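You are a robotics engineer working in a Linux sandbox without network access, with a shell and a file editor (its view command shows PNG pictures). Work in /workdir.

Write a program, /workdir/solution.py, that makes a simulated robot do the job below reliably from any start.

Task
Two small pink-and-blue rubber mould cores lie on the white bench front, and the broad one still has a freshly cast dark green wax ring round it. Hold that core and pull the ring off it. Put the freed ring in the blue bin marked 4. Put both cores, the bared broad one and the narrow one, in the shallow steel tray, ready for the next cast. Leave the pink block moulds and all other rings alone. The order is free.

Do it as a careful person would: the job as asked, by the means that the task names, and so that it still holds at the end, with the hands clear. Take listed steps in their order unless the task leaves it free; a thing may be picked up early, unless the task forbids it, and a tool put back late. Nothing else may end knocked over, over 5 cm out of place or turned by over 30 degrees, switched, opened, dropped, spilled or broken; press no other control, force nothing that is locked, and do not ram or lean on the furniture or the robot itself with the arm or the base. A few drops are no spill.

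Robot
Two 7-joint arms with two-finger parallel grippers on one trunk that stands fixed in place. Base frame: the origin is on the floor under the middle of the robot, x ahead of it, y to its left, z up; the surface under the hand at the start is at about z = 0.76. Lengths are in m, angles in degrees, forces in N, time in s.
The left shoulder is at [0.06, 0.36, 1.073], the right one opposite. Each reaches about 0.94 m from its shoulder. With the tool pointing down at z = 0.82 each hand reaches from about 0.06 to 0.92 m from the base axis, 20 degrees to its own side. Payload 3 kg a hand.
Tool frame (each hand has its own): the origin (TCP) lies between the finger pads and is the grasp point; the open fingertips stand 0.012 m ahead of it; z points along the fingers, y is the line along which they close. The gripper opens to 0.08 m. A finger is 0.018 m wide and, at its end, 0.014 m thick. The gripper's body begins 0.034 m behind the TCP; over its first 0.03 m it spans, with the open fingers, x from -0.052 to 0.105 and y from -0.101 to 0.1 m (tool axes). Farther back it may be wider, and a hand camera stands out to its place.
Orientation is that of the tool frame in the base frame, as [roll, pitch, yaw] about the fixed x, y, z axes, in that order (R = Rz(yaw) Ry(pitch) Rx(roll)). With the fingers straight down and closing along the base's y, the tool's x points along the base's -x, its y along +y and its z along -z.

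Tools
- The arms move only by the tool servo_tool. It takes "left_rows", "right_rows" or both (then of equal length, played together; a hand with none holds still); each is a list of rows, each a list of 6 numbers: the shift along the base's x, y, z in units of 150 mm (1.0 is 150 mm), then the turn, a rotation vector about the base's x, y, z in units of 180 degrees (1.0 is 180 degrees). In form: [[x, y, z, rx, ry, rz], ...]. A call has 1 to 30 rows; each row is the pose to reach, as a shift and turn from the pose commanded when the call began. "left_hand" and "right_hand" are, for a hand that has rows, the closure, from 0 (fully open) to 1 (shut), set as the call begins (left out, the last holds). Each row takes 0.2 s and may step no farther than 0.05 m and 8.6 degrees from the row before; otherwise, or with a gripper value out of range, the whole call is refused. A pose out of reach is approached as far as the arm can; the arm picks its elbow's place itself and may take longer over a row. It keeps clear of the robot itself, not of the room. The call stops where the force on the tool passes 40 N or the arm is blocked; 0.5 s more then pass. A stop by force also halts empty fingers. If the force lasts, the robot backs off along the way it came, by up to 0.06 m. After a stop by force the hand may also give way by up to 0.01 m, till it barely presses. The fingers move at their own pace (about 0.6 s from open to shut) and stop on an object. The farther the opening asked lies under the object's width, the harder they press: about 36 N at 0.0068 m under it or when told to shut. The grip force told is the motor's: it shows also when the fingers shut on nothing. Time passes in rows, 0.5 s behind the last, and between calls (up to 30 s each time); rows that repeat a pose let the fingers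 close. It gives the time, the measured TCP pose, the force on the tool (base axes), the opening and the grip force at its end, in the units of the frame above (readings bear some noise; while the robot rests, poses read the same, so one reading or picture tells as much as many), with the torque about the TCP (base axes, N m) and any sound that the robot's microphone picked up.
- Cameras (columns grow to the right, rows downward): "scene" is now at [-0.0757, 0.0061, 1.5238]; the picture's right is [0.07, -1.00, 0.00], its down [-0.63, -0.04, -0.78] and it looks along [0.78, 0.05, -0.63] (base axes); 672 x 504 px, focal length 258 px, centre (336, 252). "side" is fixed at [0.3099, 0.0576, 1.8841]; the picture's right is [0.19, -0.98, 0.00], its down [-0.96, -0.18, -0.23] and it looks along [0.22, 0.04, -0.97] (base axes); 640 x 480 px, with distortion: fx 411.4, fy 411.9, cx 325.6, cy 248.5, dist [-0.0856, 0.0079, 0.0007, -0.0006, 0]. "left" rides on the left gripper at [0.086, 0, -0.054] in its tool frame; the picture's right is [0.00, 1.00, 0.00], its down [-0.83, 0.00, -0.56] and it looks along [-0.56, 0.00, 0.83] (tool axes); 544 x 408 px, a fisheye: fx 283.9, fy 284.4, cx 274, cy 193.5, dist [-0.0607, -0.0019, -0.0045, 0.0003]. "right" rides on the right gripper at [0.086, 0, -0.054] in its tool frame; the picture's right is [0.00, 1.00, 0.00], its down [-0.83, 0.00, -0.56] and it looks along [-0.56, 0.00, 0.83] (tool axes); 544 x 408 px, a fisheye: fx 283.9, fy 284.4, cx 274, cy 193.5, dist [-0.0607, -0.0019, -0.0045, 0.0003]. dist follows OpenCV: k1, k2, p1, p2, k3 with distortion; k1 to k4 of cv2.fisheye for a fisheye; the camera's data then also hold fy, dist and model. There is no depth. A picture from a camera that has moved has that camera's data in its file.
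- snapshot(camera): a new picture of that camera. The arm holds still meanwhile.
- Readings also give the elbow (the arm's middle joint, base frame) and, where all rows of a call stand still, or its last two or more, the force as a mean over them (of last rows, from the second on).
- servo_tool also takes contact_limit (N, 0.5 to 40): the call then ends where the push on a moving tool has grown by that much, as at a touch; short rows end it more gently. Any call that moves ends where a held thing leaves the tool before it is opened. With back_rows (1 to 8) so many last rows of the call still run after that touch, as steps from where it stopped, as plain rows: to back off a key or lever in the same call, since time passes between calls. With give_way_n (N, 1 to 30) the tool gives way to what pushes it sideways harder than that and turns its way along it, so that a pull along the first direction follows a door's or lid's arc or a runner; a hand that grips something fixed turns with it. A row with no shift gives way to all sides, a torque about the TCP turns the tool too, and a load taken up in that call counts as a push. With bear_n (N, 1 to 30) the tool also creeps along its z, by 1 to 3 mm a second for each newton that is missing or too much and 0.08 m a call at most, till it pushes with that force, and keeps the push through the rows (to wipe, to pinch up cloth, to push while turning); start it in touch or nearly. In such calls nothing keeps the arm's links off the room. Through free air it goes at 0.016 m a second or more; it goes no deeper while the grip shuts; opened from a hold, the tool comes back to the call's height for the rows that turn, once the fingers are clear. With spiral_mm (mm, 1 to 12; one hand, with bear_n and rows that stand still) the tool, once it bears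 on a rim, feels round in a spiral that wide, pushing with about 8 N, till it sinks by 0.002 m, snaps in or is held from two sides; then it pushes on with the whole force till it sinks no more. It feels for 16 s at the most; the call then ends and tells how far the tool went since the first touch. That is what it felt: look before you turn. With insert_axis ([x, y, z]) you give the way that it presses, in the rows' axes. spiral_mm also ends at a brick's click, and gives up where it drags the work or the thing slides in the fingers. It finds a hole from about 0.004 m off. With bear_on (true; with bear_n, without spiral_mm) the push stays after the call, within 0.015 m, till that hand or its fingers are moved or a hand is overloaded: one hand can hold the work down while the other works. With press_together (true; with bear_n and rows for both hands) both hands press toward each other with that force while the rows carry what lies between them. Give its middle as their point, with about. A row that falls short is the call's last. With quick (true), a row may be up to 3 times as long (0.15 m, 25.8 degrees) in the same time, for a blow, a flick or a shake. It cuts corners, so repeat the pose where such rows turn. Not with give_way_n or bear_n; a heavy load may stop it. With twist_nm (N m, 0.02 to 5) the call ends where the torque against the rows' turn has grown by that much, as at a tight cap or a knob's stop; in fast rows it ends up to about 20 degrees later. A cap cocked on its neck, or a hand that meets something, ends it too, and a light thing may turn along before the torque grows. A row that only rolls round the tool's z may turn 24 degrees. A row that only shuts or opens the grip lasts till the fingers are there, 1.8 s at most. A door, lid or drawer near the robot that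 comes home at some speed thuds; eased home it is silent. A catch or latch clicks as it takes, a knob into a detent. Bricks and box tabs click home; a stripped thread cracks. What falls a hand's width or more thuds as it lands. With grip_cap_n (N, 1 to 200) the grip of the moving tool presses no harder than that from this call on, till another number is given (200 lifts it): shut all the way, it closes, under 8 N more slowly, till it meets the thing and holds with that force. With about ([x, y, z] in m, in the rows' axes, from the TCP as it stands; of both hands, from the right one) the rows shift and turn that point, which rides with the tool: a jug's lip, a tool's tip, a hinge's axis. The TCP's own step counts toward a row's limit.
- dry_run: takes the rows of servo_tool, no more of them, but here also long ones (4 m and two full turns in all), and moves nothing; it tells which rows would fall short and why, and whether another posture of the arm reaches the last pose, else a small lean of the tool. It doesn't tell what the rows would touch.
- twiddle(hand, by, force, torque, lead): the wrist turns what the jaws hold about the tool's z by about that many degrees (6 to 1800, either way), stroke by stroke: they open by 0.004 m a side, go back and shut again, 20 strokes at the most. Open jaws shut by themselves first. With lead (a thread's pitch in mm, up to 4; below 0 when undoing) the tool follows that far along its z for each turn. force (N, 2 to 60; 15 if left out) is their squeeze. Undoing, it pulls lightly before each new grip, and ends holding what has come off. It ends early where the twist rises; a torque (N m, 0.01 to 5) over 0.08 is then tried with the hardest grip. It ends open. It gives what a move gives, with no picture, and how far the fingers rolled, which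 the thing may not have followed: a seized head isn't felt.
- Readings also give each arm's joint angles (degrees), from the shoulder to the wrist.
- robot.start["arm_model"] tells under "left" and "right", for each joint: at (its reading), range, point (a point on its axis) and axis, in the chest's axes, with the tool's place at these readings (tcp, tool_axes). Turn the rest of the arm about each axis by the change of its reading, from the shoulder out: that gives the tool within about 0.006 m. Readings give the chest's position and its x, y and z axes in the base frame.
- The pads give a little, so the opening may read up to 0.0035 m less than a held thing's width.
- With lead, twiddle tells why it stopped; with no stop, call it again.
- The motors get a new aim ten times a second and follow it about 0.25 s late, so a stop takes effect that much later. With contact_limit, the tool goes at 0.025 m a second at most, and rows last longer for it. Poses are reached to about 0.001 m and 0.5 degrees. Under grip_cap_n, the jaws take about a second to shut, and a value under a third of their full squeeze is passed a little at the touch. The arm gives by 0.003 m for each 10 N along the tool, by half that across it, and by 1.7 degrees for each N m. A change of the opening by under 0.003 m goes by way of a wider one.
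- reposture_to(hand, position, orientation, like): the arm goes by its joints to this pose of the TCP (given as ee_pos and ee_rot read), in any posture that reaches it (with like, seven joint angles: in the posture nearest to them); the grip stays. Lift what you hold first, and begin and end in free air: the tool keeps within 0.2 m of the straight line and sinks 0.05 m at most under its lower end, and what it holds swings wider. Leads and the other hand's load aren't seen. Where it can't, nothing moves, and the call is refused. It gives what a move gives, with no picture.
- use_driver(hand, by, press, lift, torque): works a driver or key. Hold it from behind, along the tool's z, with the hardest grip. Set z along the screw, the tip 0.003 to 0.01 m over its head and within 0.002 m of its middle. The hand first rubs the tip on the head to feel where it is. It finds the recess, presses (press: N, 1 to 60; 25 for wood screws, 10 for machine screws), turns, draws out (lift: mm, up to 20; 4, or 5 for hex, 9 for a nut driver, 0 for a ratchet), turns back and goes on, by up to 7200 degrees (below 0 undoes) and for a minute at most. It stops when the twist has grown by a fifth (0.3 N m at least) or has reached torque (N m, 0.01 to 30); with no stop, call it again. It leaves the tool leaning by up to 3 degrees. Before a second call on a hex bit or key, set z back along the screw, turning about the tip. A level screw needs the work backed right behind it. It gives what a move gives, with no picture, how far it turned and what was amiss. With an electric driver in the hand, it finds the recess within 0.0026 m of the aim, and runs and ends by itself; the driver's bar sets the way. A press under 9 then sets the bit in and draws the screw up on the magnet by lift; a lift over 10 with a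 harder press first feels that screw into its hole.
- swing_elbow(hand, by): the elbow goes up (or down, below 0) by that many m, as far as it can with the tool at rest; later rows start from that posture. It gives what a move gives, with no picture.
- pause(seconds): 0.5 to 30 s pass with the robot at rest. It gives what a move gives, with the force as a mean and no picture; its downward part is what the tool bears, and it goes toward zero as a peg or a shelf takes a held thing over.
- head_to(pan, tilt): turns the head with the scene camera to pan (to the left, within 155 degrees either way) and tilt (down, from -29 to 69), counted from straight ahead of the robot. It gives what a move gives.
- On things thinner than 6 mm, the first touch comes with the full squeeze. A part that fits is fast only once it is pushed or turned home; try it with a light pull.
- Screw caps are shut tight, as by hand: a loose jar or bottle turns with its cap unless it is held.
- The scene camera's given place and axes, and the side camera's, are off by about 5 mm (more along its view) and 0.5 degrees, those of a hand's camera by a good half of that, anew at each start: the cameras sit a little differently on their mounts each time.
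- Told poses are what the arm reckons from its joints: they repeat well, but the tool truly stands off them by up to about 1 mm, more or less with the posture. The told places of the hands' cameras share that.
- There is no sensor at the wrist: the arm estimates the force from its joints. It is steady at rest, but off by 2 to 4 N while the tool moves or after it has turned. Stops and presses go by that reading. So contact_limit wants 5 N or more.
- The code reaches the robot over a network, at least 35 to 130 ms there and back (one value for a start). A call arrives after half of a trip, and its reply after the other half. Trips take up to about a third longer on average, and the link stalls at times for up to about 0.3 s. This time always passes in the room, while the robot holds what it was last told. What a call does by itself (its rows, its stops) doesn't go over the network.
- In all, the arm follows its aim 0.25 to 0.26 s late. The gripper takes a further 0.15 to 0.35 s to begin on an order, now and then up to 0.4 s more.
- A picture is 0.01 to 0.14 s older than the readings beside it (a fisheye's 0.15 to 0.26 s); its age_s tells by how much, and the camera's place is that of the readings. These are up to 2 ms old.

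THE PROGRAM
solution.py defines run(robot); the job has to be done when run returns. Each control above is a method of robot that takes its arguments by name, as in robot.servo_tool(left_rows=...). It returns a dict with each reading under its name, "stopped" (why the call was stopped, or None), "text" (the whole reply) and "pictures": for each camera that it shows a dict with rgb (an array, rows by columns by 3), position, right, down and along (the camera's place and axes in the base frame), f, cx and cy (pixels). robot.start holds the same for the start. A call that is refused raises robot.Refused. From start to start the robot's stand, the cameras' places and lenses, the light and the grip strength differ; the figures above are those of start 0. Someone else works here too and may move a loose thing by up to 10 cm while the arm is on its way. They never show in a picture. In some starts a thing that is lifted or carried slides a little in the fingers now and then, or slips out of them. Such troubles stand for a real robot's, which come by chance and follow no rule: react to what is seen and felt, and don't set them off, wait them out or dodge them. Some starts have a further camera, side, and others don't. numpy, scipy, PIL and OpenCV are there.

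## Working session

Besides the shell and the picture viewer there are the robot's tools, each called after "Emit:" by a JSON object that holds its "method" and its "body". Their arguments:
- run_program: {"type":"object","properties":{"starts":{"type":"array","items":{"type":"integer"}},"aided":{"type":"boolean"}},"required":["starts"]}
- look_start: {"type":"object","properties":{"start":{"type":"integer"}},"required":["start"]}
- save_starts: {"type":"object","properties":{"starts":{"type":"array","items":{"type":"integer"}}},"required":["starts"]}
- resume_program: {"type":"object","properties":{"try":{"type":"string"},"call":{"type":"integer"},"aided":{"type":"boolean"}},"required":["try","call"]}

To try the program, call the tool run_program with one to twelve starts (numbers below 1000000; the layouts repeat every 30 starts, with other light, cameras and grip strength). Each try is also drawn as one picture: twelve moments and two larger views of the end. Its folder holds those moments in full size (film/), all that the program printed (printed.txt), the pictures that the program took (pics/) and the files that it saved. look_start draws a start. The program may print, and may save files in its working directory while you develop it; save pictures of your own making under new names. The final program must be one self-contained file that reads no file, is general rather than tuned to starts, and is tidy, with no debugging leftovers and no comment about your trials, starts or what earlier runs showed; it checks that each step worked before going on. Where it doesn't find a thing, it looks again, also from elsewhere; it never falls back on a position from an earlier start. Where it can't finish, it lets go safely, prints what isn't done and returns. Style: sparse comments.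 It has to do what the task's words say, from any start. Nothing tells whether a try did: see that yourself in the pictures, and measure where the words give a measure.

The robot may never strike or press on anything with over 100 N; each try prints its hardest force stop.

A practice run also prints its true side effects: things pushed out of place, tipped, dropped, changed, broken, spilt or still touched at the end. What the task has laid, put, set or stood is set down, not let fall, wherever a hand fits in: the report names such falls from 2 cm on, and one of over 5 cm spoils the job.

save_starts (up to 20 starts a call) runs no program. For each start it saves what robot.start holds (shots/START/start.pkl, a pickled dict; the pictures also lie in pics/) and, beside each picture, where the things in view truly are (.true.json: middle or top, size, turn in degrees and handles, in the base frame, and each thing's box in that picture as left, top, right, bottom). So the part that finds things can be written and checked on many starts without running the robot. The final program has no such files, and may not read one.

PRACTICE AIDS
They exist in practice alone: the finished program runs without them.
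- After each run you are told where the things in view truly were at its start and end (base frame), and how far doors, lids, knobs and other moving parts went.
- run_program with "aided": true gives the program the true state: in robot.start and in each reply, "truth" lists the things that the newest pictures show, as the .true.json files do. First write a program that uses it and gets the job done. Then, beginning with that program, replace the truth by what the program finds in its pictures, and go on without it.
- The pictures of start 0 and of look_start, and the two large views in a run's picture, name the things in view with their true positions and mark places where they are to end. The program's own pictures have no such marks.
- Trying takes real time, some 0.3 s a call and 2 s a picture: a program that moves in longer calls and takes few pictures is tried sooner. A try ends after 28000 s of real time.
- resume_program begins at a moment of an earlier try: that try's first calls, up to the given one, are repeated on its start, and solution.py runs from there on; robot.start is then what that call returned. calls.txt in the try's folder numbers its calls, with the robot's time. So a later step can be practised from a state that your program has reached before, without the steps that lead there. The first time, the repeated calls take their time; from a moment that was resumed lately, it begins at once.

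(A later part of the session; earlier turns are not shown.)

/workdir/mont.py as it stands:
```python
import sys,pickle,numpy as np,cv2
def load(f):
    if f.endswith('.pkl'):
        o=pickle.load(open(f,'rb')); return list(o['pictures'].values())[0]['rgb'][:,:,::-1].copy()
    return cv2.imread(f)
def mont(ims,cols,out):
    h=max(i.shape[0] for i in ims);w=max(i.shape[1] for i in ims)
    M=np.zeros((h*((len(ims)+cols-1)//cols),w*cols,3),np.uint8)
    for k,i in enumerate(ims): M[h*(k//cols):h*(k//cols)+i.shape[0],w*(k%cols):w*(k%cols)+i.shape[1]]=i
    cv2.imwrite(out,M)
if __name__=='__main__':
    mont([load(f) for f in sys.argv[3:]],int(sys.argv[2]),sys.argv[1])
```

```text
move left [0.38 0.35 1.12] err mm [-0.3  1.3 -0.6] deg 0.2 None F [1.1, 0.1, -0.3] w 0.0798 0.1 q [14.7, -44.7, -10.9, 150.4, -7.8, 73.9, 8.9] t 66.9

start 3: the program ran to its end; ended at 70 s after 56 calls; force stops 0; side effects: none; picture: runs/005_start3/film.png
truly, at the start (base frame, m): broad mould core middle [0.448, 0.008, 0.769], turned 22.0 degrees; freshly cast wax ring middle [0.452, 0.024, 0.772], turned 22.0 degrees; parts bin marked four top [0.83, -0.008, 0.864], turned -100.0 degrees; steel ring tray top [0.44, 0.22, 0.763], turned -90.0 degrees; narrow mould core middle [0.512, -0.074, 0.766], turned -79.0 degrees; start key middle [0.776, -0.303, 0.989], slid to -0.0 (shut 0.0, open 0.002); stop key middle [0.756, -0.325, 0.989], slid to -0.0 (shut 0.0, open 0.002); back key middle [0.736, -0.347, 0.989], slid to -0.0 (shut 0.0, open 0.002); fan key middle [0.717, -0.368, 0.989], slid to -0.0 (shut 0.0, open 0.002); temp plus key middle [0.771, -0.299, 0.963], slid to -0.0 (shut 0.0, open 0.002); temp minus key middle [0.752, -0.321, 0.963], slid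 to -0.0 (shut 0.0, open 0.002); emergency stop middle [0.655, -0.437, 1.057], slid to 0.0 (shut 0.0, open 0.007); time plus key middle [0.732, -0.343, 0.963], slid to -0.0 (shut 0.0, open 0.002); heat key middle [0.697, -0.39, 0.989], slid to -0.0 (shut 0.0, open 0.002); time minus key middle [0.712, -0.365, 0.963], slid to -0.0 (shut 0.0, open 0.002); first program key middle [0.767, -0.295, 0.936], slid to -0.0 (shut 0.0, open 0.002)
truly, at the end (base frame, m): broad mould core middle [0.448, 0.008, 0.769], turned 22.0 degrees; freshly cast wax ring middle [0.452, 0.024, 0.772], turned 22.0 degrees; parts bin marked four top [0.83, -0.008, 0.864], turned -100.0 degrees; steel ring tray top [0.44, 0.22, 0.763], turned -90.0 degrees; narrow mould core middle [0.512, -0.074, 0.766], turned -79.0 degrees; emergency stop middle [0.655, -0.437, 1.057], slid to 0.0 (shut 0.0, open 0.007); power switch middle [0.645, -0.428, 0.964], turned to 90.0 degrees (shut 0.0, open 90.0); heat key middle [0.697, -0.39, 0.989], slid to -0.0 (shut 0.0, open 0.002); zero key middle [0.693, -0.387, 0.963], slid to -0.0 (shut 0.0, open 0.002); fan key middle [0.717, -0.368, 0.989], slid to -0.0 (shut 0.0, open 0.002); steel ring tray middle [0.44, 0.22, 0.768], turned -90.0 degrees; time minus key middle [0.712, -0.365, 0.963], slid to -0.0 (shut 0.0, open 0.002); back key middle [0.736, -0.347, 0.989], slid to -0.0 (shut 0.0, open 0.002); talc pouch middle [0.474, -0.196, 0.778]; time plus key middle [0.732, -0.343, 0.963], slid to -0.0 (shut 0.0, open 0.002); work card middle [0.495, 0.486, 0.76], its own corners [[0.484, 0.576, 0.76], [0.414, 0.445, 0.761], [0.507, 0.396, 0.76], [0.576, 0.527, 0.76]], 100% lying open
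truly, parts that move: start key slides from 0 (shut) to 2 (open) mm: -0 at the start, -0 to -0 on the way, -0 at the end; stop key slides from 0 (shut) to 2 (open) mm: -0 at the start, -0 to -0 on the way, -0 at the end; back key slides from 0 (shut) to 2 (open) mm: -0 at the start, -0 to -0 on the way, -0 at the end; fan key slides from 0 (shut) to 2 (open) mm: -0 at the start, -0 to -0 on the way, -0 at the end; temp plus key slides from 0 (shut) to 2 (open) mm: -0 at the start, -0 to -0 on the way, -0 at the end; temp minus key slides from 0 (shut) to 2 (open) mm: -0 at the start, -0 to -0 on the way, -0 at the end; emergency stop slides from 0 (shut) to 7 (open) mm: 0 at the start, 0 to 0 on the way, 0 at the end; time plus key slides from 0 (shut) to 2 (open) mm: -0 at the start, -0 to -0 on the way, -0 at the end
-0.2  0.   0.5] deg 0.3 None F [-2.7, 1.5, -0.9] w 0.0795 0.1 q [27.5, 33.1, 5.4, 84.3, -21.6, 49.4, 53.7] t 31.9
move right [ 0.5  -0.03  1.08] err mm [-0.5 -0.5  0. ] deg 0.7 None F [-1.0, 0.6, -0.3] w 0.0795 0.0 q [23.1, -0.3, 13.7, 117.7, -0.2, 62.0, 37.2] t 34.0
move right [ 0.38 -0.3   1.15] err mm [ 0.4  0.8 -0.7] deg 0.4 None F [1.8, 0.1, -1.3] w 0.0795 0.0 q [15.1, -43.1, -3.5, 145.7, -2.1, 77.3, 12.6] t 36.2
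move left [0.45 0.17 1.  ] err mm [-1.1  1.2  1.6] deg 0.2 None F [-1.6, 0.3, -0.9] w 0.08 0.0 q [11.8, -4.3, 10.9, 131.9, 8.8, 70.9, 18.4] t 38.8
move left [0.4484 0.22   0.8961] err mm [ 1.1 -1.6 -0.5] deg 0.4 None F [1.5, 1.9, 0.4] w 0.08 0.0 q [9.4, 4.6, 8.5, 139.5, 6.5, 55.5, 13.0] t 40.9
move left [0.448 0.008 0.909] err mm [ 0.4  0.4 -0.4] deg 0.2 None F [0.6, -0.3, -1.3] w 0.08 0.0 q [24.7, 10.5, 17.3, 132.4, -5.4, 37.6, 46.1] t 43.8
move left [0.4659 0.0163 0.8455] err mm [-1.4 -0.6 -0.3] deg 0.1 None F [0.2, -0.3, 0.8] w 0.08 0.1 q [22.8, 21.1, 15.7, 127.9, 5.5, 36.4, 58.1] t 46.0
move left [ 4.659e-01 -3.000e-04  8.455e-01] err mm [ 0.5  0.7 -0.1] deg 0.2 None F [1.3, 0.4, 1.3] w 0.08 0.0 q [20.7, 24.9, 20.2, 121.2, -8.1, 45.2, 20.9] t 48.1
move left [ 0.448  -0.0117  0.8455] err mm [ 0.3 -0.9  0.2] deg 0.2 None F [0.3, 0.6, -0.5] w 0.08 0.1 q [18.7, 24.7, 26.6, 123.3, -26.2, 44.5, -25.8] t 50.7
move left [ 0.532 -0.074  0.851] err mm [-0.3  0.9  0.3] deg 0.5 None F [0.2, -0.3, 0.0] w 0.08 0.0 q [31.2, 33.2, 12.0, 106.6, -9.7, 41.3, 49.1] t 53.9
grip left 0.6 0.0318 0.1 [-1.1, -0.6, -0.3] None
grip left 1 0.0 34.3 [-1.1, -0.3, -0.4] None
move left [ 0.5  -0.03  1.05] err mm [-0.7  0.9  0.1] deg 0.2 None F [0.2, -2.6, -1.3] w 0.0798 0.0 q [32.6, 2.9, 11.2, 121.4, -15.2, 45.6, 53.2] t 58.6
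move left [0.65  0.032 1.014] err mm [ 1.  -0.4  1.1] deg 0.4 None F [0.4, -2.3, -0.7] w 0.0798 0.0 q [25.3, 17.7, 5.4, 108.7, -18.7, 37.7, 43.6] t 60.4
move left [0.72  0.012 1.014] err mm [-0.7  0.1 -1.2] deg 0.4 None F [0.1, -3.1, -2.4] w 0.0798 0.0 q [22.0, 29.0, 7.9, 92.6, -16.0, 40.3, 28.7] t 61.7
move left [0.7   0.172 1.014] err mm [0.  0.2 0.1] deg 0.3 None F [-0.4, -2.0, -0.2] w 0.0798 0.0 q [14.5, 14.6, 2.1, 116.3, -16.7, 25.8, 30.2] t 63.5
move left [ 0.5  -0.03  1.08] err mm [ 0.9 -0.1 -0.2] deg 0.2 None F [-0.2, -0.1, 0.2] w 0.0798 0.1 q [27.2, 7.0, 15.0, 108.6, -2.1, 64.8, 42.8] t 66.7
move left [0.38 0.35 1.12] err mm [-0.6  0.1 -0.1] deg 0.2 None F [1.1, -0.7, -0.3] w 0.0798 0.0 q [11.0, -44.4, -7.6, 150.5, -5.5, 73.7, 6.8] t 69.5

start 4: the program ran to its end; ended at 63 s after 56 calls; force stops 0; side effects: none; picture: runs/005_start4/film.png
truly, at the start (base frame, m): broad mould core middle [0.448, -0.042, 0.769], turned 22.0 degrees; freshly cast wax ring middle [0.452, -0.026, 0.772], turned 22.0 degrees; parts bin marked four top [0.83, -0.059, 0.864], turned -100.0 degrees; steel ring tray top [0.44, 0.17, 0.763], turned -90.0 degrees; narrow mould core middle [0.512, -0.124, 0.766], turned -79.0 degrees; emergency stop middle [0.655, -0.487, 1.057], slid to 0.0 (shut 0.0, open 0.007); heat key middle [0.697, -0.441, 0.989], slid to -0.0 (shut 0.0, open 0.002); fan key middle [0.716, -0.419, 0.989], slid to -0.0 (shut 0.0, open 0.002); back key middle [0.736, -0.397, 0.989], slid to -0.0 (shut 0.0, open 0.002); mould top middle [0.567, 0.138, 0.786], turned -91.0 degrees; power switch middle [0.645, -0.478, 0.964], turned to 90.0 degrees (shut 0.0, open 90.0); stop key middle [0.756, -0.375, 0.989], slid to -0.0 (shut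 0.0, open 0.002); wax ring middle [0.823, 0.228, 0.896], turned -16.0 degrees; zero key middle [0.692, -0.437, 0.963], slid to -0.0 (shut 0.0, open 0.002); mould top middle [0.565, 0.085, 0.789], turned -91.0 degrees; time minus key middle [0.712, -0.415, 0.963], slid to -0.0 (shut 0.0, open 0.002)
truly, at the end (base frame, m): broad mould core middle [0.448, -0.042, 0.769], turned 22.0 degrees; freshly cast wax ring middle [0.452, -0.026, 0.772], turned 22.0 degrees; parts bin marked four top [0.83, -0.059, 0.864], turned -100.0 degrees; steel ring tray top [0.44, 0.17, 0.763], turned -90.0 degrees; narrow mould core middle [0.512, -0.124, 0.766], turned -79.0 degrees; emergency stop middle [0.655, -0.487, 1.057], slid to 0.0 (shut 0.0, open 0.007); power switch middle [0.645, -0.478, 0.964], turned to 90.0 degrees (shut 0.0, open 90.0); heat key middle [0.697, -0.441, 0.989], slid to -0.0 (shut 0.0, open 0.002); work card middle [0.495, 0.436, 0.76], its own corners [[0.484, 0.526, 0.76], [0.414, 0.395, 0.761], [0.507, 0.346, 0.76], [0.577, 0.476, 0.76]], 100% lying open; talc pouch middle [0.474, -0.246, 0.778]; zero key middle [0.692, -0.437, 0.963], slid to -0.0 (shut 0.0, open 0.002); fan key middle [0.716, -0.419, 0.989], slid to -0.0 (shut 0.0, open 0.002); time minus key middle [0.712, -0.415, 0.963], slid to -0.0 (shut 0.0, open 0.002); back key middle [0.736, -0.397, 0.989], slid to -0.0 (shut 0.0, open 0.002); steel ring tray middle [0.44, 0.17, 0.768], turned -90.0 degrees; time plus key middle [0.732, -0.393, 0.963], slid to -0.0 (shut 0.0, open 0.002)
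truly, parts that move: emergency stop slides from 0 (shut) to 7 (open) mm: 0 at the start, 0 to 0 on the way, 0 at the end; heat key slides from 0 (shut) to 2 (open) mm: -0 at the start, -0 to -0 on the way, -0 at the end; fan key slides from 0 (shut) to 2 (open) mm: -0 at the start, -0 to -0 on the way, -0 at the end; back key slides from 0 (shut) to 2 (open) mm: -0 at the start, -0 to -0 on the way, -0 at the end; power switch turns from 0 (shut) to 90 (open) degrees: 90 at the start, 90 to 90 on the way, 90 at the end; stop key slides from 0 (shut) to 2 (open) mm: -0 at the start, -0 to -0 on the way, -0 at the end; zero key slides from 0 (shut) to 2 (open) mm: -0 at the start, -0 to -0 on the way, -0 at the end; time minus key slides from 0 (shut) to 2 (open) mm: -0 at the start, -0 to -0 on the way, -0 at the end
  1.014] err mm [ 0.1 -0.4  0.7] deg 0.3 None F [0.7, -1.3, -0.1] w 0.08 0.1 q [21.0, 28.4, 8.2, 92.0, -22.4, 46.1, 51.5] t 28.6
move right [ 0.5  -0.03  1.08] err mm [-0.7 -0.1 -1. ] deg 0.3 None F [3.1, -1.3, 0.8] w 0.08 0.0 q [19.5, -0.3, 17.4, 117.7, 0.0, 62.2, 37.0] t 30.5
move right [ 0.38 -0.3   1.15] err mm [-0.1  0.9  0.4] deg 0.2 None F [2.8, 0.1, 0.6] w 0.08 0.0 q [11.1, -43.1, -0.4, 145.6, 0.0, 77.4, 10.7] t 32.6
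move left [0.45 0.17 1.  ] err mm [-0.1  1.4  0.9] deg 0.3 None F [1.3, -0.8, 0.2] w 0.08 0.0 q [18.0, -4.0, 4.6, 131.8, 8.6, 70.9, 18.4] t 35.1
move left [0.4484 0.17   0.8961] err mm [ 0.2 -1.1 -0.2] deg 0.3 None F [0.4, -0.4, -0.1] w 0.08 0.1 q [18.2, 6.6, 5.3, 136.6, 8.6, 55.5, 17.8] t 37.1
move left [ 0.448 -0.042  0.909] err mm [-0.3  0.2 -0.6] deg 0.3 None F [0.0, 0.8, 0.6] w 0.08 0.0 q [34.1, 15.3, 12.1, 125.0, -5.1, 40.3, 49.5] t 39.0
move left [ 0.4659 -0.0337  0.8455] err mm [-0.6 -0.7  0.5] deg 0.3 None F [-0.8, -2.0, 0.3] w 0.08 0.0 q [31.5, 24.9, 11.1, 120.9, 7.1, 38.8, 61.3] t 40.4
move left [ 0.4659 -0.0503  0.8455] err mm [ 0.7  0.4 -0.6] deg 0.7 None F [0.3, 0.5, 1.8] w 0.08 0.1 q [28.7, 29.2, 16.4, 113.3, -6.3, 48.4, 22.8] t 42.4
move left [ 0.448  -0.0617  0.8455] err mm [ 0.1 -0.2  0.2] deg 0.2 None F [1.9, 1.0, -0.8] w 0.08 0.0 q [26.3, 29.0, 23.2, 115.3, -24.1, 47.8, -24.3] t 44.9
move left [ 0.532 -0.124  0.851] err mm [-0.7  0.  -0.2] deg 0.4 None F [0.1, -0.5, 0.3] w 0.08 0.0 q [38.1, 38.2, 8.6, 97.2, -7.3, 45.3, 50.3] t 47.9
grip left 0.6 0.032 0.0 [0.5, -0.5, 0.2] None
grip left 1 0.0 29.5 [0.5, -0.5, 0.4] None
move left [ 0.5  -0.03  1.05] err mm [ 0.7 -0.4  0.2] deg 0.4 None F [2.0, 0.7, -0.5] w 0.0799 0.1 q [37.9, 3.2, 5.9, 121.1, -15.3, 45.6, 53.3] t 53.2
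move left [ 0.65  -0.019  1.014] err mm [ 0.  -0.   0.2] deg 0.5 None F [-0.5, -1.5, 1.2] w 0.0799 0.1 q [32.5, 22.3, 2.0, 101.6, -17.8, 41.1, 46.0] t 54.6
move left [ 0.72  -0.039  1.014] err mm [-0.1  0.2 -0.1] deg 0.6 None F [0.0, -0.1, 0.0] w 0.0799 0.2 q [28.5, 34.0, 4.8, 84.1, -14.7, 43.9, 31.5] t 55.6
move left [0.7   0.121 1.014] err mm [-0.3 -0.7 -0.3] deg 0.3 None F [0.5, -0.7, 0.2] w 0.0799 0.2 q [22.2, 17.3, -1.2, 112.1, -17.4, 28.2, 34.6] t 57.3
move left [ 0.5  -0.03  1.08] err mm [0.4 1.4 0. ] deg 0.2 None F [0.6, -1.7, -0.6] w 0.0799 0.0 q [31.5, 6.6, 10.3, 108.9, -1.3, 64.7, 42.3] t 60.2
move left [0.38 0.35 1.12] err mm [-0.1 -0.5 -0.6] deg 0.2 None F [1.6, -1.0, 0.5] w 0.0799 0.0 q [17.6, -45.1, -13.0, 150.4, -9.4, 74.1, 10.8] t 62.8

start 5: the program ran to its end; ended at 66 s after 56 calls; force stops 0; side effects: none; picture: runs/005_start5/film.png
truly, at the start (base frame, m): broad mould core middle [0.398, 0.008, 0.769], turned 22.0 degrees; freshly cast wax ring middle [0.402, 0.024, 0.772], turned 22.0 degrees; parts bin marked four top [0.78, -0.009, 0.864], turned -100.0 degrees; steel ring tray top [0.39, 0.22, 0.763], turned -90.0 degrees; narrow mould core middle [0.462, -0.074, 0.766], turned -79.0 degrees; start key middle [0.726, -0.303, 0.989], slid to -0.0 (shut 0.0, open 0.002); stop key middle [0.706, -0.325, 0.989], slid to -0.0 (shut 0.0, open 0.002); back key middle [0.686, -0.347, 0.989], slid to -0.0 (shut 0.0, open 0.002); emergency stop middle [0.605, -0.437, 1.057], slid to 0.0 (shut 0.0, open 0.007); fan key middle [0.666, -0.369, 0.989], slid to -0.0 (shut 0.0, open 0.002); temp plus key middle [0.721, -0.299, 0.963], slid to -0.0 (shut 0.0, open 0.002); heat key middle [0.647, -0.391, 0.989], slid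 to -0.0 (shut 0.0, open 0.002); temp minus key middle [0.702, -0.321, 0.963], slid to -0.0 (shut 0.0, open 0.002); time plus key middle [0.682, -0.343, 0.963], slid to -0.0 (shut 0.0, open 0.002); time minus key middle [0.662, -0.365, 0.963], slid to -0.0 (shut 0.0, open 0.002); zero key middle [0.642, -0.387, 0.963], slid to -0.0 (shut 0.0, open 0.002)
truly, at the end (base frame, m): broad mould core middle [0.398, 0.008, 0.769], turned 22.0 degrees; freshly cast wax ring middle [0.402, 0.024, 0.772], turned 22.0 degrees; parts bin marked four top [0.78, -0.009, 0.864], turned -100.0 degrees; steel ring tray top [0.39, 0.22, 0.763], turned -90.0 degrees; narrow mould core middle [0.462, -0.074, 0.766], turned -79.0 degrees; emergency stop middle [0.605, -0.437, 1.057], slid to 0.0 (shut 0.0, open 0.007); power switch middle [0.595, -0.428, 0.964], turned to 90.0 degrees (shut 0.0, open 90.0); heat key middle [0.647, -0.391, 0.989], slid to -0.0 (shut 0.0, open 0.002); zero key middle [0.642, -0.387, 0.963], slid to -0.0 (shut 0.0, open 0.002); fan key middle [0.666, -0.369, 0.989], slid to -0.0 (shut 0.0, open 0.002); time minus key middle [0.662, -0.365, 0.963], slid to -0.0 (shut 0.0, open 0.002); back key middle [0.686, -0.347, 0.989], slid to -0.0 (shut 0.0, open 0.002); time plus key middle [0.682, -0.343, 0.963], slid to -0.0 (shut 0.0, open 0.002); stop key middle [0.706, -0.325, 0.989], slid to -0.0 (shut 0.0, open 0.002); third program key middle [0.678, -0.339, 0.936], slid to -0.0 (shut 0.0, open 0.002); temp minus key middle [0.702, -0.321, 0.963], slid to -0.0 (shut 0.0, open 0.002)
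truly, parts that move: start key slides from 0 (shut) to 2 (open) mm: -0 at the start, -0 to -0 on the way, -0 at the end; stop key slides from 0 (shut) to 2 (open) mm: -0 at the start, -0 to -0 on the way, -0 at the end; back key slides from 0 (shut) to 2 (open) mm: -0 at the start, -0 to -0 on the way, -0 at the end; emergency stop slides from 0 (shut) to 7 (open) mm: 0 at the start, 0 to 0 on the way, 0 at the end; fan key slides from 0 (shut) to 2 (open) mm: -0 at the start, -0 to -0 on the way, -0 at the end; temp plus key slides from 0 (shut) to 2 (open) mm: -0 at the start, -0 to -0 on the way, -0 at the end; heat key slides from 0 (shut) to 2 (open) mm: -0 at the start, -0 to -0 on the way, -0 at the end; temp minus key slides from 0 (shut) to 2 (open) mm: -0 at the start, -0 to -0 on the way, -0 at the end
-0.1 -0.1  0.3] deg 0.2 None F [-0.2, -1.4, -1.8] w 0.0794 0.1 q [25.8, 25.3, 9.0, 96.7, -24.7, 46.0, 58.9] t 30.5
move right [ 0.5  -0.03  1.08] err mm [ 0.2  0.4 -0.4] deg 0.4 None F [0.4, 0.4, -0.9] w 0.0794 0.1 q [20.5, -0.1, 16.4, 117.4, -0.1, 62.3, 37.0] t 32.2
move right [ 0.38 -0.3   1.15] err mm [-1.1 -0.4  0.3] deg 0.2 None F [-0.6, -0.7, -0.2] w 0.0794 0.1 q [11.8, -43.2, -1.0, 145.7, -0.6, 77.6, 11.2] t 34.4
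move left [0.45 0.17 1.  ] err mm [-0.4 -0.2 -0.6] deg 0.4 None F [-1.0, 0.2, 0.2] w 0.0801 0.1 q [9.0, -3.7, 13.9, 131.5, 8.7, 71.2, 18.4] t 36.5
move left [0.3984 0.22   0.8961] err mm [-0.1  0.5  0.7] deg 0.5 None F [0.5, 1.0, -0.4] w 0.0801 0.0 q [7.7, -3.1, 12.2, 149.1, 9.4, 53.0, 12.6] t 38.0
move left [0.398 0.008 0.909] err mm [0.4 0.6 0.2] deg 0.4 None F [1.1, 1.2, -0.5] w 0.0801 0.0 q [21.1, 5.5, 24.7, 139.4, -3.7, 35.7, 49.1] t 40.7
move left [0.4159 0.0163 0.8455] err mm [ 0.4 -0.3  0.3] deg 0.2 None F [0.6, 0.9, -0.5] w 0.0801 0.1 q [19.6, 17.0, 22.0, 135.6, 4.8, 32.7, 61.8] t 42.1
move left [ 4.159e-01 -3.000e-04  8.455e-01] err mm [ 0.   0.2 -0.7] deg 0.1 None F [0.2, 0.8, -0.6] w 0.0801 0.0 q [18.0, 21.0, 26.0, 129.1, -9.0, 41.8, 25.4] t 44.3
move left [ 0.398  -0.0117  0.8455] err mm [-0.9 -1.1  0.5] deg 0.2 None F [0.5, 1.7, -1.2] w 0.0801 0.1 q [16.4, 21.2, 32.1, 130.2, -26.7, 42.6, -21.1] t 47.6
move left [ 0.482 -0.074  0.851] err mm [-0.2  0.  -0.7] deg 0.4 None F [-0.9, 1.5, -0.2] w 0.0801 0.1 q [29.9, 29.0, 16.3, 114.6, -13.1, 38.4, 54.7] t 50.7
grip left 0.6 0.0318 0.0 [0.2, 1.8, 0.6] None
grip left 1 0.0 19.3 [0.4, 1.8, 0.9] None
move left [ 0.5  -0.03  1.05] err mm [1.  0.7 0. ] deg 0.5 None F [1.8, 1.7, -0.2] w 0.0794 0.0 q [28.2, 3.2, 15.4, 121.1, -15.0, 45.9, 53.3] t 55.5
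move left [0.6   0.031 1.014] err mm [-0.2 -0.6  0.5] deg 0.5 None F [0.8, 0.8, -0.7] w 0.0794 0.0 q [23.0, 11.0, 10.0, 118.5, -22.1, 35.1, 48.8] t 57.0
move left [0.67  0.011 1.014] err mm [-0.4 -0.7  0. ] deg 0.4 None F [0.3, 1.3, 0.9] w 0.0794 0.0 q [20.2, 22.1, 11.6, 103.2, -18.5, 37.9, 33.2] t 58.2
move left [0.65  0.171 1.014] err mm [ 0.2  0.4 -0.1] deg 0.4 None F [1.5, 1.0, -0.9] w 0.0794 0.0 q [12.5, 7.5, 5.2, 126.2, -20.0, 23.4, 34.2] t 59.9
move left [ 0.5  -0.03  1.08] err mm [-0.9  0.  -0.1] deg 0.6 None F [0.9, 0.8, 0.5] w 0.0794 0.0 q [24.5, 6.9, 17.9, 108.8, -2.7, 65.0, 43.9] t 62.0
move left [0.38 0.35 1.12] err mm [1.9 0.4 0.6] deg 0.1 None F [-0.6, -0.4, -0.6] w 0.0794 0.1 q [7.6, -43.6, -4.9, 150.1, -3.4, 73.4, 5.0] t 65.5

start 6: the program ran to its end; ended at 61 s after 56 calls; force stops 0; side effects: none; picture: runs/005_start6/film.png
truly, at the start (base frame, m): broad mould core middle [0.448, -0.092, 0.769], turned 22.0 degrees; freshly cast wax ring middle [0.452, -0.076, 0.772], turned 22.0 degrees; parts bin marked four top [0.83, -0.108, 0.864], turned -100.0 degrees; steel ring tray top [0.44, 0.12, 0.763], turned -90.0 degrees; narrow mould core middle [0.512, -0.174, 0.766], turned -79.0 degrees; emergency stop middle [0.655, -0.537, 1.057], slid to 0.0 (shut 0.0, open 0.007); heat key middle [0.697, -0.49, 0.989], slid to -0.0 (shut 0.0, open 0.002); fan key middle [0.717, -0.468, 0.989], slid to -0.0 (shut 0.0, open 0.002); back key middle [0.736, -0.447, 0.989], slid to -0.0 (shut 0.0, open 0.002); stop key middle [0.756, -0.425, 0.989], slid to -0.0 (shut 0.0, open 0.002); zero key middle [0.693, -0.487, 0.963], slid to -0.0 (shut 0.0, open 0.002); start key middle [0.776, -0.403, 0.989], slid to -0.0 (shut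 0.0, open 0.002); power switch middle [0.645, -0.528, 0.964], turned to 90.0 degrees (shut 0.0, open 90.0); time minus key middle [0.712, -0.465, 0.963], slid to -0.0 (shut 0.0, open 0.002); time plus key middle [0.732, -0.443, 0.963], slid to -0.0 (shut 0.0, open 0.002); temp minus key middle [0.752, -0.421, 0.963], slid to -0.0 (shut 0.0, open 0.002)
truly, at the end (base frame, m): broad mould core middle [0.448, -0.092, 0.769], turned 22.0 degrees; freshly cast wax ring middle [0.452, -0.076, 0.772], turned 22.0 degrees; parts bin marked four top [0.83, -0.108, 0.864], turned -100.0 degrees; steel ring tray top [0.44, 0.12, 0.763], turned -90.0 degrees; narrow mould core middle [0.512, -0.174, 0.766], turned -79.0 degrees; work card middle [0.495, 0.386, 0.76], its own corners [[0.484, 0.476, 0.76], [0.414, 0.345, 0.761], [0.507, 0.296, 0.76], [0.576, 0.427, 0.76]], 100% lying open; talc pouch middle [0.474, -0.296, 0.778]; sample case lid middle [0.424, 0.555, 0.789], turned to -0.0 degrees (shut 0.0, open 105.0); power switch middle [0.645, -0.528, 0.964], turned to 90.0 degrees (shut 0.0, open 90.0); wax ring middle [0.569, 0.476, 0.776], turned -87.0 degrees; fan key middle [0.717, -0.468, 0.989], slid to -0.0 (shut 0.0, open 0.002); sample case middle [0.425, 0.555, 0.773], turned -90.0 degrees; ring mould middle [0.557, 0.475, 0.77], turned -87.0 degrees; time minus key middle [0.712, -0.465, 0.963], slid to -0.0 (shut 0.0, open 0.002); back key middle [0.736, -0.447, 0.989], slid to -0.0 (shut 0.0, open 0.002); time plus key middle [0.732, -0.443, 0.963], slid to -0.0 (shut 0.0, open 0.002)
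truly, parts that move: emergency stop slides from 0 (shut) to 7 (open) mm: 0 at the start, 0 to 0 on the way, 0 at the end; heat key slides from 0 (shut) to 2 (open) mm: -0 at the start, -0 to -0 on the way, -0 at the end; fan key slides from 0 (shut) to 2 (open) mm: -0 at the start, -0 to -0 on the way, -0 at the end; back key slides from 0 (shut) to 2 (open) mm: -0 at the start, -0 to -0 on the way, -0 at the end; stop key slides from 0 (shut) to 2 (open) mm: -0 at the start, -0 to -0 on the way, -0 at the end; zero key slides from 0 (shut) to 2 (open) mm: -0 at the start, -0 to -0 on the way, -0 at the end; start key slides from 0 (shut) to 2 (open) mm: -0 at the start, -0 to -0 on the way, -0 at the end; power switch turns from 0 (shut) to 90 (open) degrees: 90 at the start, 90 to 90 on the way, 90 at the end
1.014] err mm [ 0.3 -0.7 -1. ] deg 0.1 None F [2.4, 0.6, 3.0] w 0.0798 0.0 q [16.2, 24.6, 8.9, 98.5, -21.9, 42.4, 47.9] t 28.2
move right [ 0.5  -0.03  1.08] err mm [-0.1  0.4 -0.4] deg 0.6 None F [0.4, -0.5, 1.2] w 0.0798 0.3 q [18.2, -0.1, 18.8, 117.4, -0.6, 62.5, 37.3] t 30.1
move right [ 0.38 -0.3   1.15] err mm [-0.9  0.1  0.1] deg 0.5 None F [2.0, 0.4, 0.8] w 0.0798 0.1 q [8.6, -43.1, 1.4, 145.6, 1.5, 77.6, 9.5] t 32.2
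move left [0.45 0.17 1.  ] err mm [-0.1 -0.5  0.2] deg 0.0 None F [-0.3, 0.9, 1.3] w 0.0801 0.1 q [18.4, -3.7, 4.5, 131.6, 8.4, 70.9, 18.8] t 34.0
move left [0.4484 0.12   0.8961] err mm [0.2 1.1 0.4] deg 0.2 None F [1.9, 0.8, 1.1] w 0.0801 0.1 q [21.1, 9.7, 7.5, 132.4, 9.8, 56.2, 21.9] t 35.3
move left [ 0.448 -0.092  0.909] err mm [ 0.2 -0.8 -0.4] deg 0.2 None F [1.8, 0.2, -0.4] w 0.0801 0.1 q [38.5, 20.7, 11.3, 116.8, -5.9, 43.1, 53.6] t 37.1
move left [ 0.4659 -0.0837  0.8455] err mm [ 0.6  0.6 -0.7] deg 0.2 None F [1.8, 0.5, -0.6] w 0.0801 0.1 q [35.5, 29.5, 10.7, 113.3, 6.2, 41.3, 65.0] t 38.6
move left [ 0.4659 -0.1003  0.8455] err mm [-0.7 -0.4  0.6] deg 0.4 None F [1.2, 0.7, 2.0] w 0.0801 0.1 q [32.7, 34.1, 16.5, 104.9, -6.7, 51.5, 26.4] t 40.7
move left [ 0.448  -0.1117  0.8455] err mm [ 0.4 -0.  -0.1] deg 0.2 None F [-0.3, 0.0, 3.2] w 0.0801 0.1 q [30.4, 34.7, 23.4, 105.9, -24.4, 52.6, -22.3] t 43.1
move left [ 0.532 -0.174  0.851] err mm [0.2 0.6 0.5] deg 0.3 None F [1.2, 0.6, -0.1] w 0.0801 0.0 q [41.8, 44.2, 8.3, 86.3, -7.6, 50.1, 53.0] t 46.2
grip left 0.6 0.0315 0.1 [0.3, 0.2, 0.4] None
grip left 1 0.0 23.7 [0.2, 0.1, 0.3] None
move left [ 0.5  -0.03  1.05] err mm [ 0.2  0.4 -0.3] deg 0.2 None F [1.3, 0.1, -0.9] w 0.0801 0.1 q [39.0, 3.2, 4.7, 121.0, -14.7, 45.9, 52.8] t 51.1
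move left [ 0.65  -0.068  1.014] err mm [-0.8 -0.2  0. ] deg 0.3 None F [1.4, 0.2, -0.2] w 0.0801 0.1 q [36.1, 27.2, 2.1, 93.9, -18.6, 44.5, 49.7] t 52.6
move left [ 0.72  -0.088  1.014] err mm [ 0.6  0.9 -0.3] deg 0.1 None F [1.0, -0.6, 0.2] w 0.0801 0.1 q [31.8, 40.1, 5.1, 73.7, -15.5, 49.2, 33.6] t 53.6
move left [0.7   0.072 1.014] err mm [-0.4 -1.1 -0.5] deg 0.6 None F [1.9, -0.8, 0.2] w 0.0801 0.0 q [26.7, 20.4, -1.6, 107.3, -20.1, 30.5, 40.5] t 55.3
move left [ 0.5  -0.03  1.08] err mm [ 0.1 -0.2  1. ] deg 0.2 None F [1.8, -0.3, 0.1] w 0.0801 0.2 q [32.6, 6.7, 9.4, 108.7, -1.3, 64.9, 42.6] t 57.1
move left [0.38 0.35 1.12] err mm [1.  0.3 0.4] deg 0.1 None F [0.7, 0.1, 0.1] w 0.0801 0.0 q [18.3, -44.9, -13.5, 150.1, -9.9, 74.3, 11.4] t 60.7

start 8: the program ran to its end; ended at 65 s after 56 calls; force stops 0; side effects: none; picture: runs/005_start8/film.png
truly, at the start (base frame, m): broad mould core middle [0.448, 0.008, 0.769], turned 22.0 degrees; freshly cast wax ring middle [0.452, 0.024, 0.772], turned 22.0 degrees; parts bin marked four top [0.83, -0.009, 0.864], turned -100.0 degrees; steel ring tray top [0.44, 0.22, 0.763], turned -90.0 degrees; narrow mould core middle [0.512, -0.074, 0.766], turned -79.0 degrees; emergency stop middle [0.655, -0.437, 1.057], slid to 0.0 (shut 0.0, open 0.007); heat key middle [0.697, -0.391, 0.989], slid to -0.0 (shut 0.0, open 0.002); fan key middle [0.716, -0.369, 0.989], slid to -0.0 (shut 0.0, open 0.002); power switch middle [0.645, -0.428, 0.964], turned to 90.0 degrees (shut 0.0, open 90.0); back key middle [0.736, -0.347, 0.989], slid to -0.0 (shut 0.0, open 0.002); zero key middle [0.692, -0.387, 0.963], slid to -0.0 (shut 0.0, open 0.002); time minus key middle [0.712, -0.365, 0.963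], slid to -0.0 (shut 0.0, open 0.002); stop key middle [0.756, -0.325, 0.989], slid to -0.0 (shut 0.0, open 0.002); time plus key middle [0.732, -0.343, 0.963], slid to -0.0 (shut 0.0, open 0.002); start key middle [0.776, -0.303, 0.989], slid to -0.0 (shut 0.0, open 0.002); temp minus key middle [0.752, -0.321, 0.963], slid to -0.0 (shut 0.0, open 0.002)
truly, at the end (base frame, m): broad mould core middle [0.448, 0.008, 0.769], turned 22.0 degrees; freshly cast wax ring middle [0.452, 0.024, 0.772], turned 22.0 degrees; parts bin marked four top [0.83, -0.009, 0.864], turned -100.0 degrees; steel ring tray top [0.44, 0.22, 0.763], turned -90.0 degrees; narrow mould core middle [0.512, -0.074, 0.766], turned -79.0 degrees; emergency stop middle [0.655, -0.437, 1.057], slid to 0.0 (shut 0.0, open 0.007); power switch middle [0.645, -0.428, 0.964], turned to 90.0 degrees (shut 0.0, open 90.0); heat key middle [0.697, -0.391, 0.989], slid to -0.0 (shut 0.0, open 0.002); zero key middle [0.692, -0.387, 0.963], slid to -0.0 (shut 0.0, open 0.002); fan key middle [0.716, -0.369, 0.989], slid to -0.0 (shut 0.0, open 0.002); steel ring tray middle [0.44, 0.22, 0.768], turned -90.0 degrees; time minus key middle [0.712, -0.365, 0.963], slid to -0.0 (shut 0.0, open 0.002); back key middle [0.736, -0.347, 0.989], slid to -0.0 (shut 0.0, open 0.002); talc pouch middle [0.474, -0.196, 0.778]; time plus key middle [0.732, -0.343, 0.963], slid to -0.0 (shut 0.0, open 0.002); work card middle [0.495, 0.486, 0.76], its own corners [[0.484, 0.576, 0.76], [0.414, 0.445, 0.761], [0.507, 0.396, 0.76], [0.577, 0.526, 0.76]], 100% lying open
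truly, parts that move: emergency stop slides from 0 (shut) to 7 (open) mm: 0 at the start, 0 to 0 on the way, 0 at the end; heat key slides from 0 (shut) to 2 (open) mm: -0 at the start, -0 to -0 on the way, -0 at the end; fan key slides from 0 (shut) to 2 (open) mm: -0 at the start, -0 to -0 on the way, -0 at the end; power switch turns from 0 (shut) to 90 (open) degrees: 90 at the start, 90 to 90 on the way, 90 at the end; back key slides from 0 (shut) to 2 (open) mm: -0 at the start, -0 to -0 on the way, -0 at the end; zero key slides from 0 (shut) to 2 (open) mm: -0 at the start, -0 to -0 on the way, -0 at the end; time minus key slides from 0 (shut) to 2 (open) mm: -0 at the start, -0 to -0 on the way, -0 at the end; stop key slides from 0 (shut) to 2 (open) mm: -0 at the start, -0 to -0 on the way, -0 at the end
2  0.011 1.014] err mm [-0.4 -0.8 -0.3] deg 0.1 None F [0.3, -0.2, 0.3] w 0.08 0.1 q [26.2, 32.9, 6.7, 84.7, -22.2, 49.3, 54.1] t 28.7
move right [ 0.5  -0.03  1.08] err mm [-0.6  0.7  0.5] deg 0.3 None F [-0.3, -0.6, -0.1] w 0.08 0.1 q [21.7, -0.1, 15.2, 117.3, 0.0, 62.6, 36.8] t 30.7
move right [ 0.38 -0.3   1.15] err mm [ 0.4  0.1 -0.6] deg 0.4 None F [0.6, -0.4, -1.1] w 0.08 0.1 q [12.6, -43.1, -1.7, 145.7, -0.9, 77.2, 11.4] t 33.0
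move left [0.45 0.17 1.  ] err mm [-0.5  0.5  0.3] deg 0.2 None F [0.9, 1.4, 0.2] w 0.08 0.0 q [10.5, -4.1, 12.2, 131.9, 8.8, 70.8, 18.4] t 35.5
move left [0.4484 0.22   0.8961] err mm [-0.1 -0.7  0.2] deg 0.1 None F [-0.2, 1.9, 1.8] w 0.08 0.1 q [8.1, 4.2, 9.7, 139.8, 6.4, 55.5, 13.3] t 37.6
move left [0.448 0.008 0.909] err mm [0.7 1.3 0.3] deg 0.2 None F [0.9, 0.8, -0.5] w 0.08 0.0 q [23.5, 10.6, 18.4, 132.2, -5.3, 38.1, 45.6] t 40.3
move left [0.4659 0.0163 0.8455] err mm [-1.3 -1.2 -0.3] deg 0.1 None F [2.4, 1.1, 0.2] w 0.08 0.1 q [21.9, 21.3, 16.6, 127.8, 5.1, 36.4, 58.4] t 42.4
move left [ 4.659e-01 -3.000e-04  8.455e-01] err mm [ 0.7 -0.1 -0. ] deg 0.4 None F [0.3, 3.6, -0.2] w 0.08 0.0 q [20.0, 25.1, 21.1, 121.3, -8.8, 44.9, 21.5] t 44.6
move left [ 0.448  -0.0117  0.8455] err mm [ 0.7 -0.   0.2] deg 0.2 None F [-1.8, 1.7, -0.9] w 0.08 0.1 q [17.9, 24.9, 27.4, 123.2, -26.6, 44.9, -25.5] t 47.1
move left [ 0.532 -0.074  0.851] err mm [-1.  -0.1  0.4] deg 0.5 None F [2.3, 1.5, 1.1] w 0.08 0.1 q [30.8, 33.2, 12.6, 106.8, -10.5, 41.0, 49.8] t 50.3
grip left 0.6 0.0316 0.0 [2.1, 1.6, 0.9] None
grip left 1 0.0 32.4 [2.0, 1.7, 0.8] None
move left [ 0.5  -0.03  1.05] err mm [-0.3  0.2  0.1] deg 0.2 None F [-0.4, -0.1, 0.7] w 0.0798 0.0 q [31.9, 3.1, 11.9, 121.1, -15.3, 46.0, 53.4] t 55.3
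move left [0.65  0.031 1.014] err mm [ 0.7  0.1 -0.1] deg 0.1 None F [0.7, 0.7, 1.8] w 0.0798 0.1 q [24.9, 17.9, 5.9, 108.7, -19.6, 37.7, 44.2] t 57.1
move left [0.72  0.011 1.014] err mm [-0.6  0.6 -0.7] deg 0.3 None F [1.1, 0.9, 0.3] w 0.0798 0.0 q [21.3, 29.2, 8.8, 92.2, -15.7, 40.9, 28.6] t 58.3
move left [0.7   0.171 1.014] err mm [ 0.2 -0.9 -0.2] deg 0.3 None F [0.3, 0.5, 1.2] w 0.0798 0.1 q [14.4, 14.8, 2.5, 116.0, -17.9, 26.1, 31.0] t 60.1
move left [ 0.5  -0.03  1.08] err mm [ 0.1 -0.1  0.5] deg 0.5 None F [1.1, 1.7, 0.8] w 0.0798 0.0 q [26.8, 6.6, 15.5, 109.0, -2.3, 64.5, 43.4] t 62.5
move left [0.38 0.35 1.12] err mm [-0.4  0.2 -0.7] deg 0.2 None F [1.1, 0.4, 0.1] w 0.0798 0.1 q [10.6, -44.3, -7.4, 150.5, -5.1, 73.7, 6.7] t 65.3

start 9: the program ran to its end; ended at 64 s after 56 calls; force stops 0; side effects: none; picture: runs/005_start9/film.png
truly, at the start (base frame, m): broad mould core middle [0.448, -0.042, 0.769], turned 22.0 degrees; freshly cast wax ring middle [0.452, -0.026, 0.772], turned 22.0 degrees; parts bin marked four top [0.83, -0.059, 0.864], turned -100.0 degrees; steel ring tray top [0.44, 0.17, 0.763], turned -90.0 degrees; narrow mould core middle [0.512, -0.124, 0.766], turned -79.0 degrees; emergency stop middle [0.655, -0.487, 1.057], slid to 0.0 (shut 0.0, open 0.007); fan key middle [0.716, -0.419, 0.989], slid to -0.0 (shut 0.0, open 0.002); heat key middle [0.697, -0.441, 0.989], slid to -0.0 (shut 0.0, open 0.002); back key middle [0.736, -0.397, 0.989], slid to -0.0 (shut 0.0, open 0.002); stop key middle [0.756, -0.375, 0.989], slid to -0.0 (shut 0.0, open 0.002); start key middle [0.776, -0.353, 0.989], slid to -0.0 (shut 0.0, open 0.002); time minus key middle [0.712, -0.415, 0.963], slid to -0.0 (shut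 0.0, open 0.002); zero key middle [0.692, -0.437, 0.963], slid to -0.0 (shut 0.0, open 0.002); time plus key middle [0.732, -0.393, 0.963], slid to -0.0 (shut 0.0, open 0.002); power switch middle [0.645, -0.478, 0.964], turned to 90.0 degrees (shut 0.0, open 90.0); temp minus key middle [0.752, -0.371, 0.963], slid to -0.0 (shut 0.0, open 0.002)
truly, at the end (base frame, m): broad mould core middle [0.448, -0.042, 0.769], turned 22.0 degrees; freshly cast wax ring middle [0.452, -0.026, 0.772], turned 22.0 degrees; parts bin marked four top [0.83, -0.059, 0.864], turned -100.0 degrees; steel ring tray top [0.44, 0.17, 0.763], turned -90.0 degrees; narrow mould core middle [0.512, -0.124, 0.766], turned -79.0 degrees; emergency stop middle [0.655, -0.487, 1.057], slid to 0.0 (shut 0.0, open 0.007); power switch middle [0.645, -0.478, 0.964], turned to 90.0 degrees (shut 0.0, open 90.0); heat key middle [0.697, -0.441, 0.989], slid to -0.0 (shut 0.0, open 0.002); work card middle [0.495, 0.436, 0.76], its own corners [[0.484, 0.526, 0.76], [0.414, 0.395, 0.761], [0.507, 0.346, 0.76], [0.577, 0.476, 0.76]], 100% lying open; talc pouch middle [0.474, -0.246, 0.778]; zero key middle [0.692, -0.437, 0.963], slid to -0.0 (shut 0.0, open 0.002); fan key middle [0.716, -0.419, 0.989], slid to -0.0 (shut 0.0, open 0.002); time minus key middle [0.712, -0.415, 0.963], slid to -0.0 (shut 0.0, open 0.002); back key middle [0.736, -0.397, 0.989], slid to -0.0 (shut 0.0, open 0.002); steel ring tray middle [0.44, 0.17, 0.768], turned -90.0 degrees; time plus key middle [0.732, -0.393, 0.963], slid to -0.0 (shut 0.0, open 0.002)
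truly, parts that move: emergency stop slides from 0 (shut) to 7 (open) mm: 0 at the start, 0 to 0 on the way, 0 at the end; fan key slides from 0 (shut) to 2 (open) mm: -0 at the start, -0 to -0 on the way, -0 at the end; heat key slides from 0 (shut) to 2 (open) mm: -0 at the start, -0 to -0 on the way, -0 at the end; back key slides from 0 (shut) to 2 (open) mm: -0 at the start, -0 to -0 on the way, -0 at the end; stop key slides from 0 (shut) to 2 (open) mm: -0 at the start, -0 to -0 on the way, -0 at the end; start key slides from 0 (shut) to 2 (open) mm: -0 at the start, -0 to -0 on the way, -0 at the end; time minus key slides from 0 (shut) to 2 (open) mm: -0 at the start, -0 to -0 on the way, -0 at the end; zero key slides from 0 (shut) to 2 (open) mm: -0 at the start, -0 to -0 on the way, -0 at the end
  1.014] err mm [-0.8  0.1 -0.6] deg 0.4 None F [0.2, 0.6, -1.1] w 0.0795 0.1 q [22.0, 28.1, 7.0, 92.7, -21.6, 45.0, 51.0] t 29.8
move right [ 0.5  -0.03  1.08] err mm [ 1.1 -0.1 -0.9] deg 0.4 None F [2.2, 0.4, -0.9] w 0.0795 0.1 q [20.9, 0.0, 16.0, 117.4, -0.2, 62.3, 37.2] t 31.7
move right [ 0.38 -0.3   1.15] err mm [-0.9 -0.1  0.4] deg 0.1 None F [1.5, 1.2, 0.3] w 0.0795 0.0 q [12.1, -43.2, -1.2, 145.6, -0.8, 77.7, 11.5] t 33.9
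move left [0.45 0.17 1.  ] err mm [-0.1 -0.2  0.2] deg 0.2 None F [0.3, 0.9, 1.1] w 0.08 0.2 q [15.6, -3.7, 7.3, 131.6, 8.6, 70.9, 18.8] t 35.7
move left [0.4484 0.17   0.8961] err mm [-0.3  0.5 -0.2] deg 0.3 None F [-0.6, 1.8, -0.3] w 0.08 0.1 q [15.7, 6.7, 7.6, 136.6, 8.4, 55.7, 17.2] t 37.0
move left [ 0.448 -0.042  0.909] err mm [ 0.3 -0.3  1.1] deg 0.2 None F [-0.3, 0.2, -0.4] w 0.08 0.1 q [32.1, 15.3, 14.1, 124.9, -6.0, 40.5, 50.2] t 38.9
move left [ 0.4659 -0.0337  0.8455] err mm [-0.3  0.3 -0.6] deg 0.4 None F [-0.2, 2.2, 1.0] w 0.08 0.2 q [29.4, 25.1, 13.0, 121.1, 6.2, 38.5, 61.9] t 40.3
move left [ 0.4659 -0.0503  0.8455] err mm [ 0.3  0.2 -0.1] deg 0.4 None F [-1.1, 0.0, -0.3] w 0.08 0.1 q [27.0, 29.4, 18.2, 113.5, -7.4, 48.3, 23.8] t 42.4
move left [ 0.448  -0.0617  0.8455] err mm [-0.1 -0.1 -0. ] deg 0.1 None F [-1.9, 0.2, -1.2] w 0.08 0.0 q [24.7, 29.4, 24.9, 115.3, -25.3, 48.1, -23.8] t 44.9
move left [ 0.532 -0.124  0.851] err mm [ 0.3 -0.4  0. ] deg 0.4 None F [-0.9, 0.1, 0.2] w 0.08 0.0 q [36.9, 38.4, 10.0, 97.2, -8.6, 45.2, 51.2] t 48.0
grip left 0.6 0.0322 0.0 [-0.4, 0.6, 0.4] None
grip left 1 0.0 16.5 [-0.5, 0.7, 0.5] None
move left [ 0.5  -0.03  1.05] err mm [-0.1  0.9  0.1] deg 0.3 None F [0.4, 0.0, -0.5] w 0.08 0.0 q [36.1, 2.8, 7.5, 121.6, -15.0, 45.3, 53.2] t 52.7
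move left [ 0.65  -0.019  1.014] err mm [-0.3 -0.9  0.2] deg 0.3 None F [-0.8, 1.3, 0.7] w 0.08 0.1 q [31.3, 22.3, 3.5, 101.6, -18.9, 41.2, 46.8] t 54.2
move left [ 0.72  -0.039  1.014] err mm [0.8 0.1 0.4] deg 0.5 None F [-2.3, -0.9, -0.5] w 0.08 0.1 q [27.5, 34.1, 6.1, 83.8, -16.0, 44.6, 31.9] t 55.4
move left [0.7   0.121 1.014] err mm [-0.4 -0.9 -0.4] deg 0.3 None F [-1.7, 1.8, -0.1] w 0.08 0.1 q [20.9, 17.3, 0.2, 112.0, -18.4, 28.2, 35.5] t 57.8
move left [ 0.5  -0.03  1.08] err mm [-0.2  1.3 -0.5] deg 0.1 None F [-1.1, 2.1, -1.3] w 0.08 0.0 q [30.1, 6.6, 11.9, 109.1, -1.5, 64.6, 42.6] t 60.8
move left [0.38 0.35 1.12] err mm [ 0.9 -0.9  0.1] deg 0.1 None F [-0.8, 0.3, -1.1] w 0.08 0.0 q [14.6, -44.3, -10.4, 150.2, -7.6, 73.9, 9.3] t 64.1
```

```bash
cd /workdir; R=runs/005_start; python3 mont.py v/a.png 3 ${R}3/rsur.pkl ${R}8/lsur.pkl ${R}5/ltray.pkl ${R}3/lb1.pkl ${R}8/rn0.pkl ${R}9/ln2.pkl ${R}3/lc0.pkl ${R}4/lc2.pkl ${R}6/lc3.pkl
```

```text
(no output)
```

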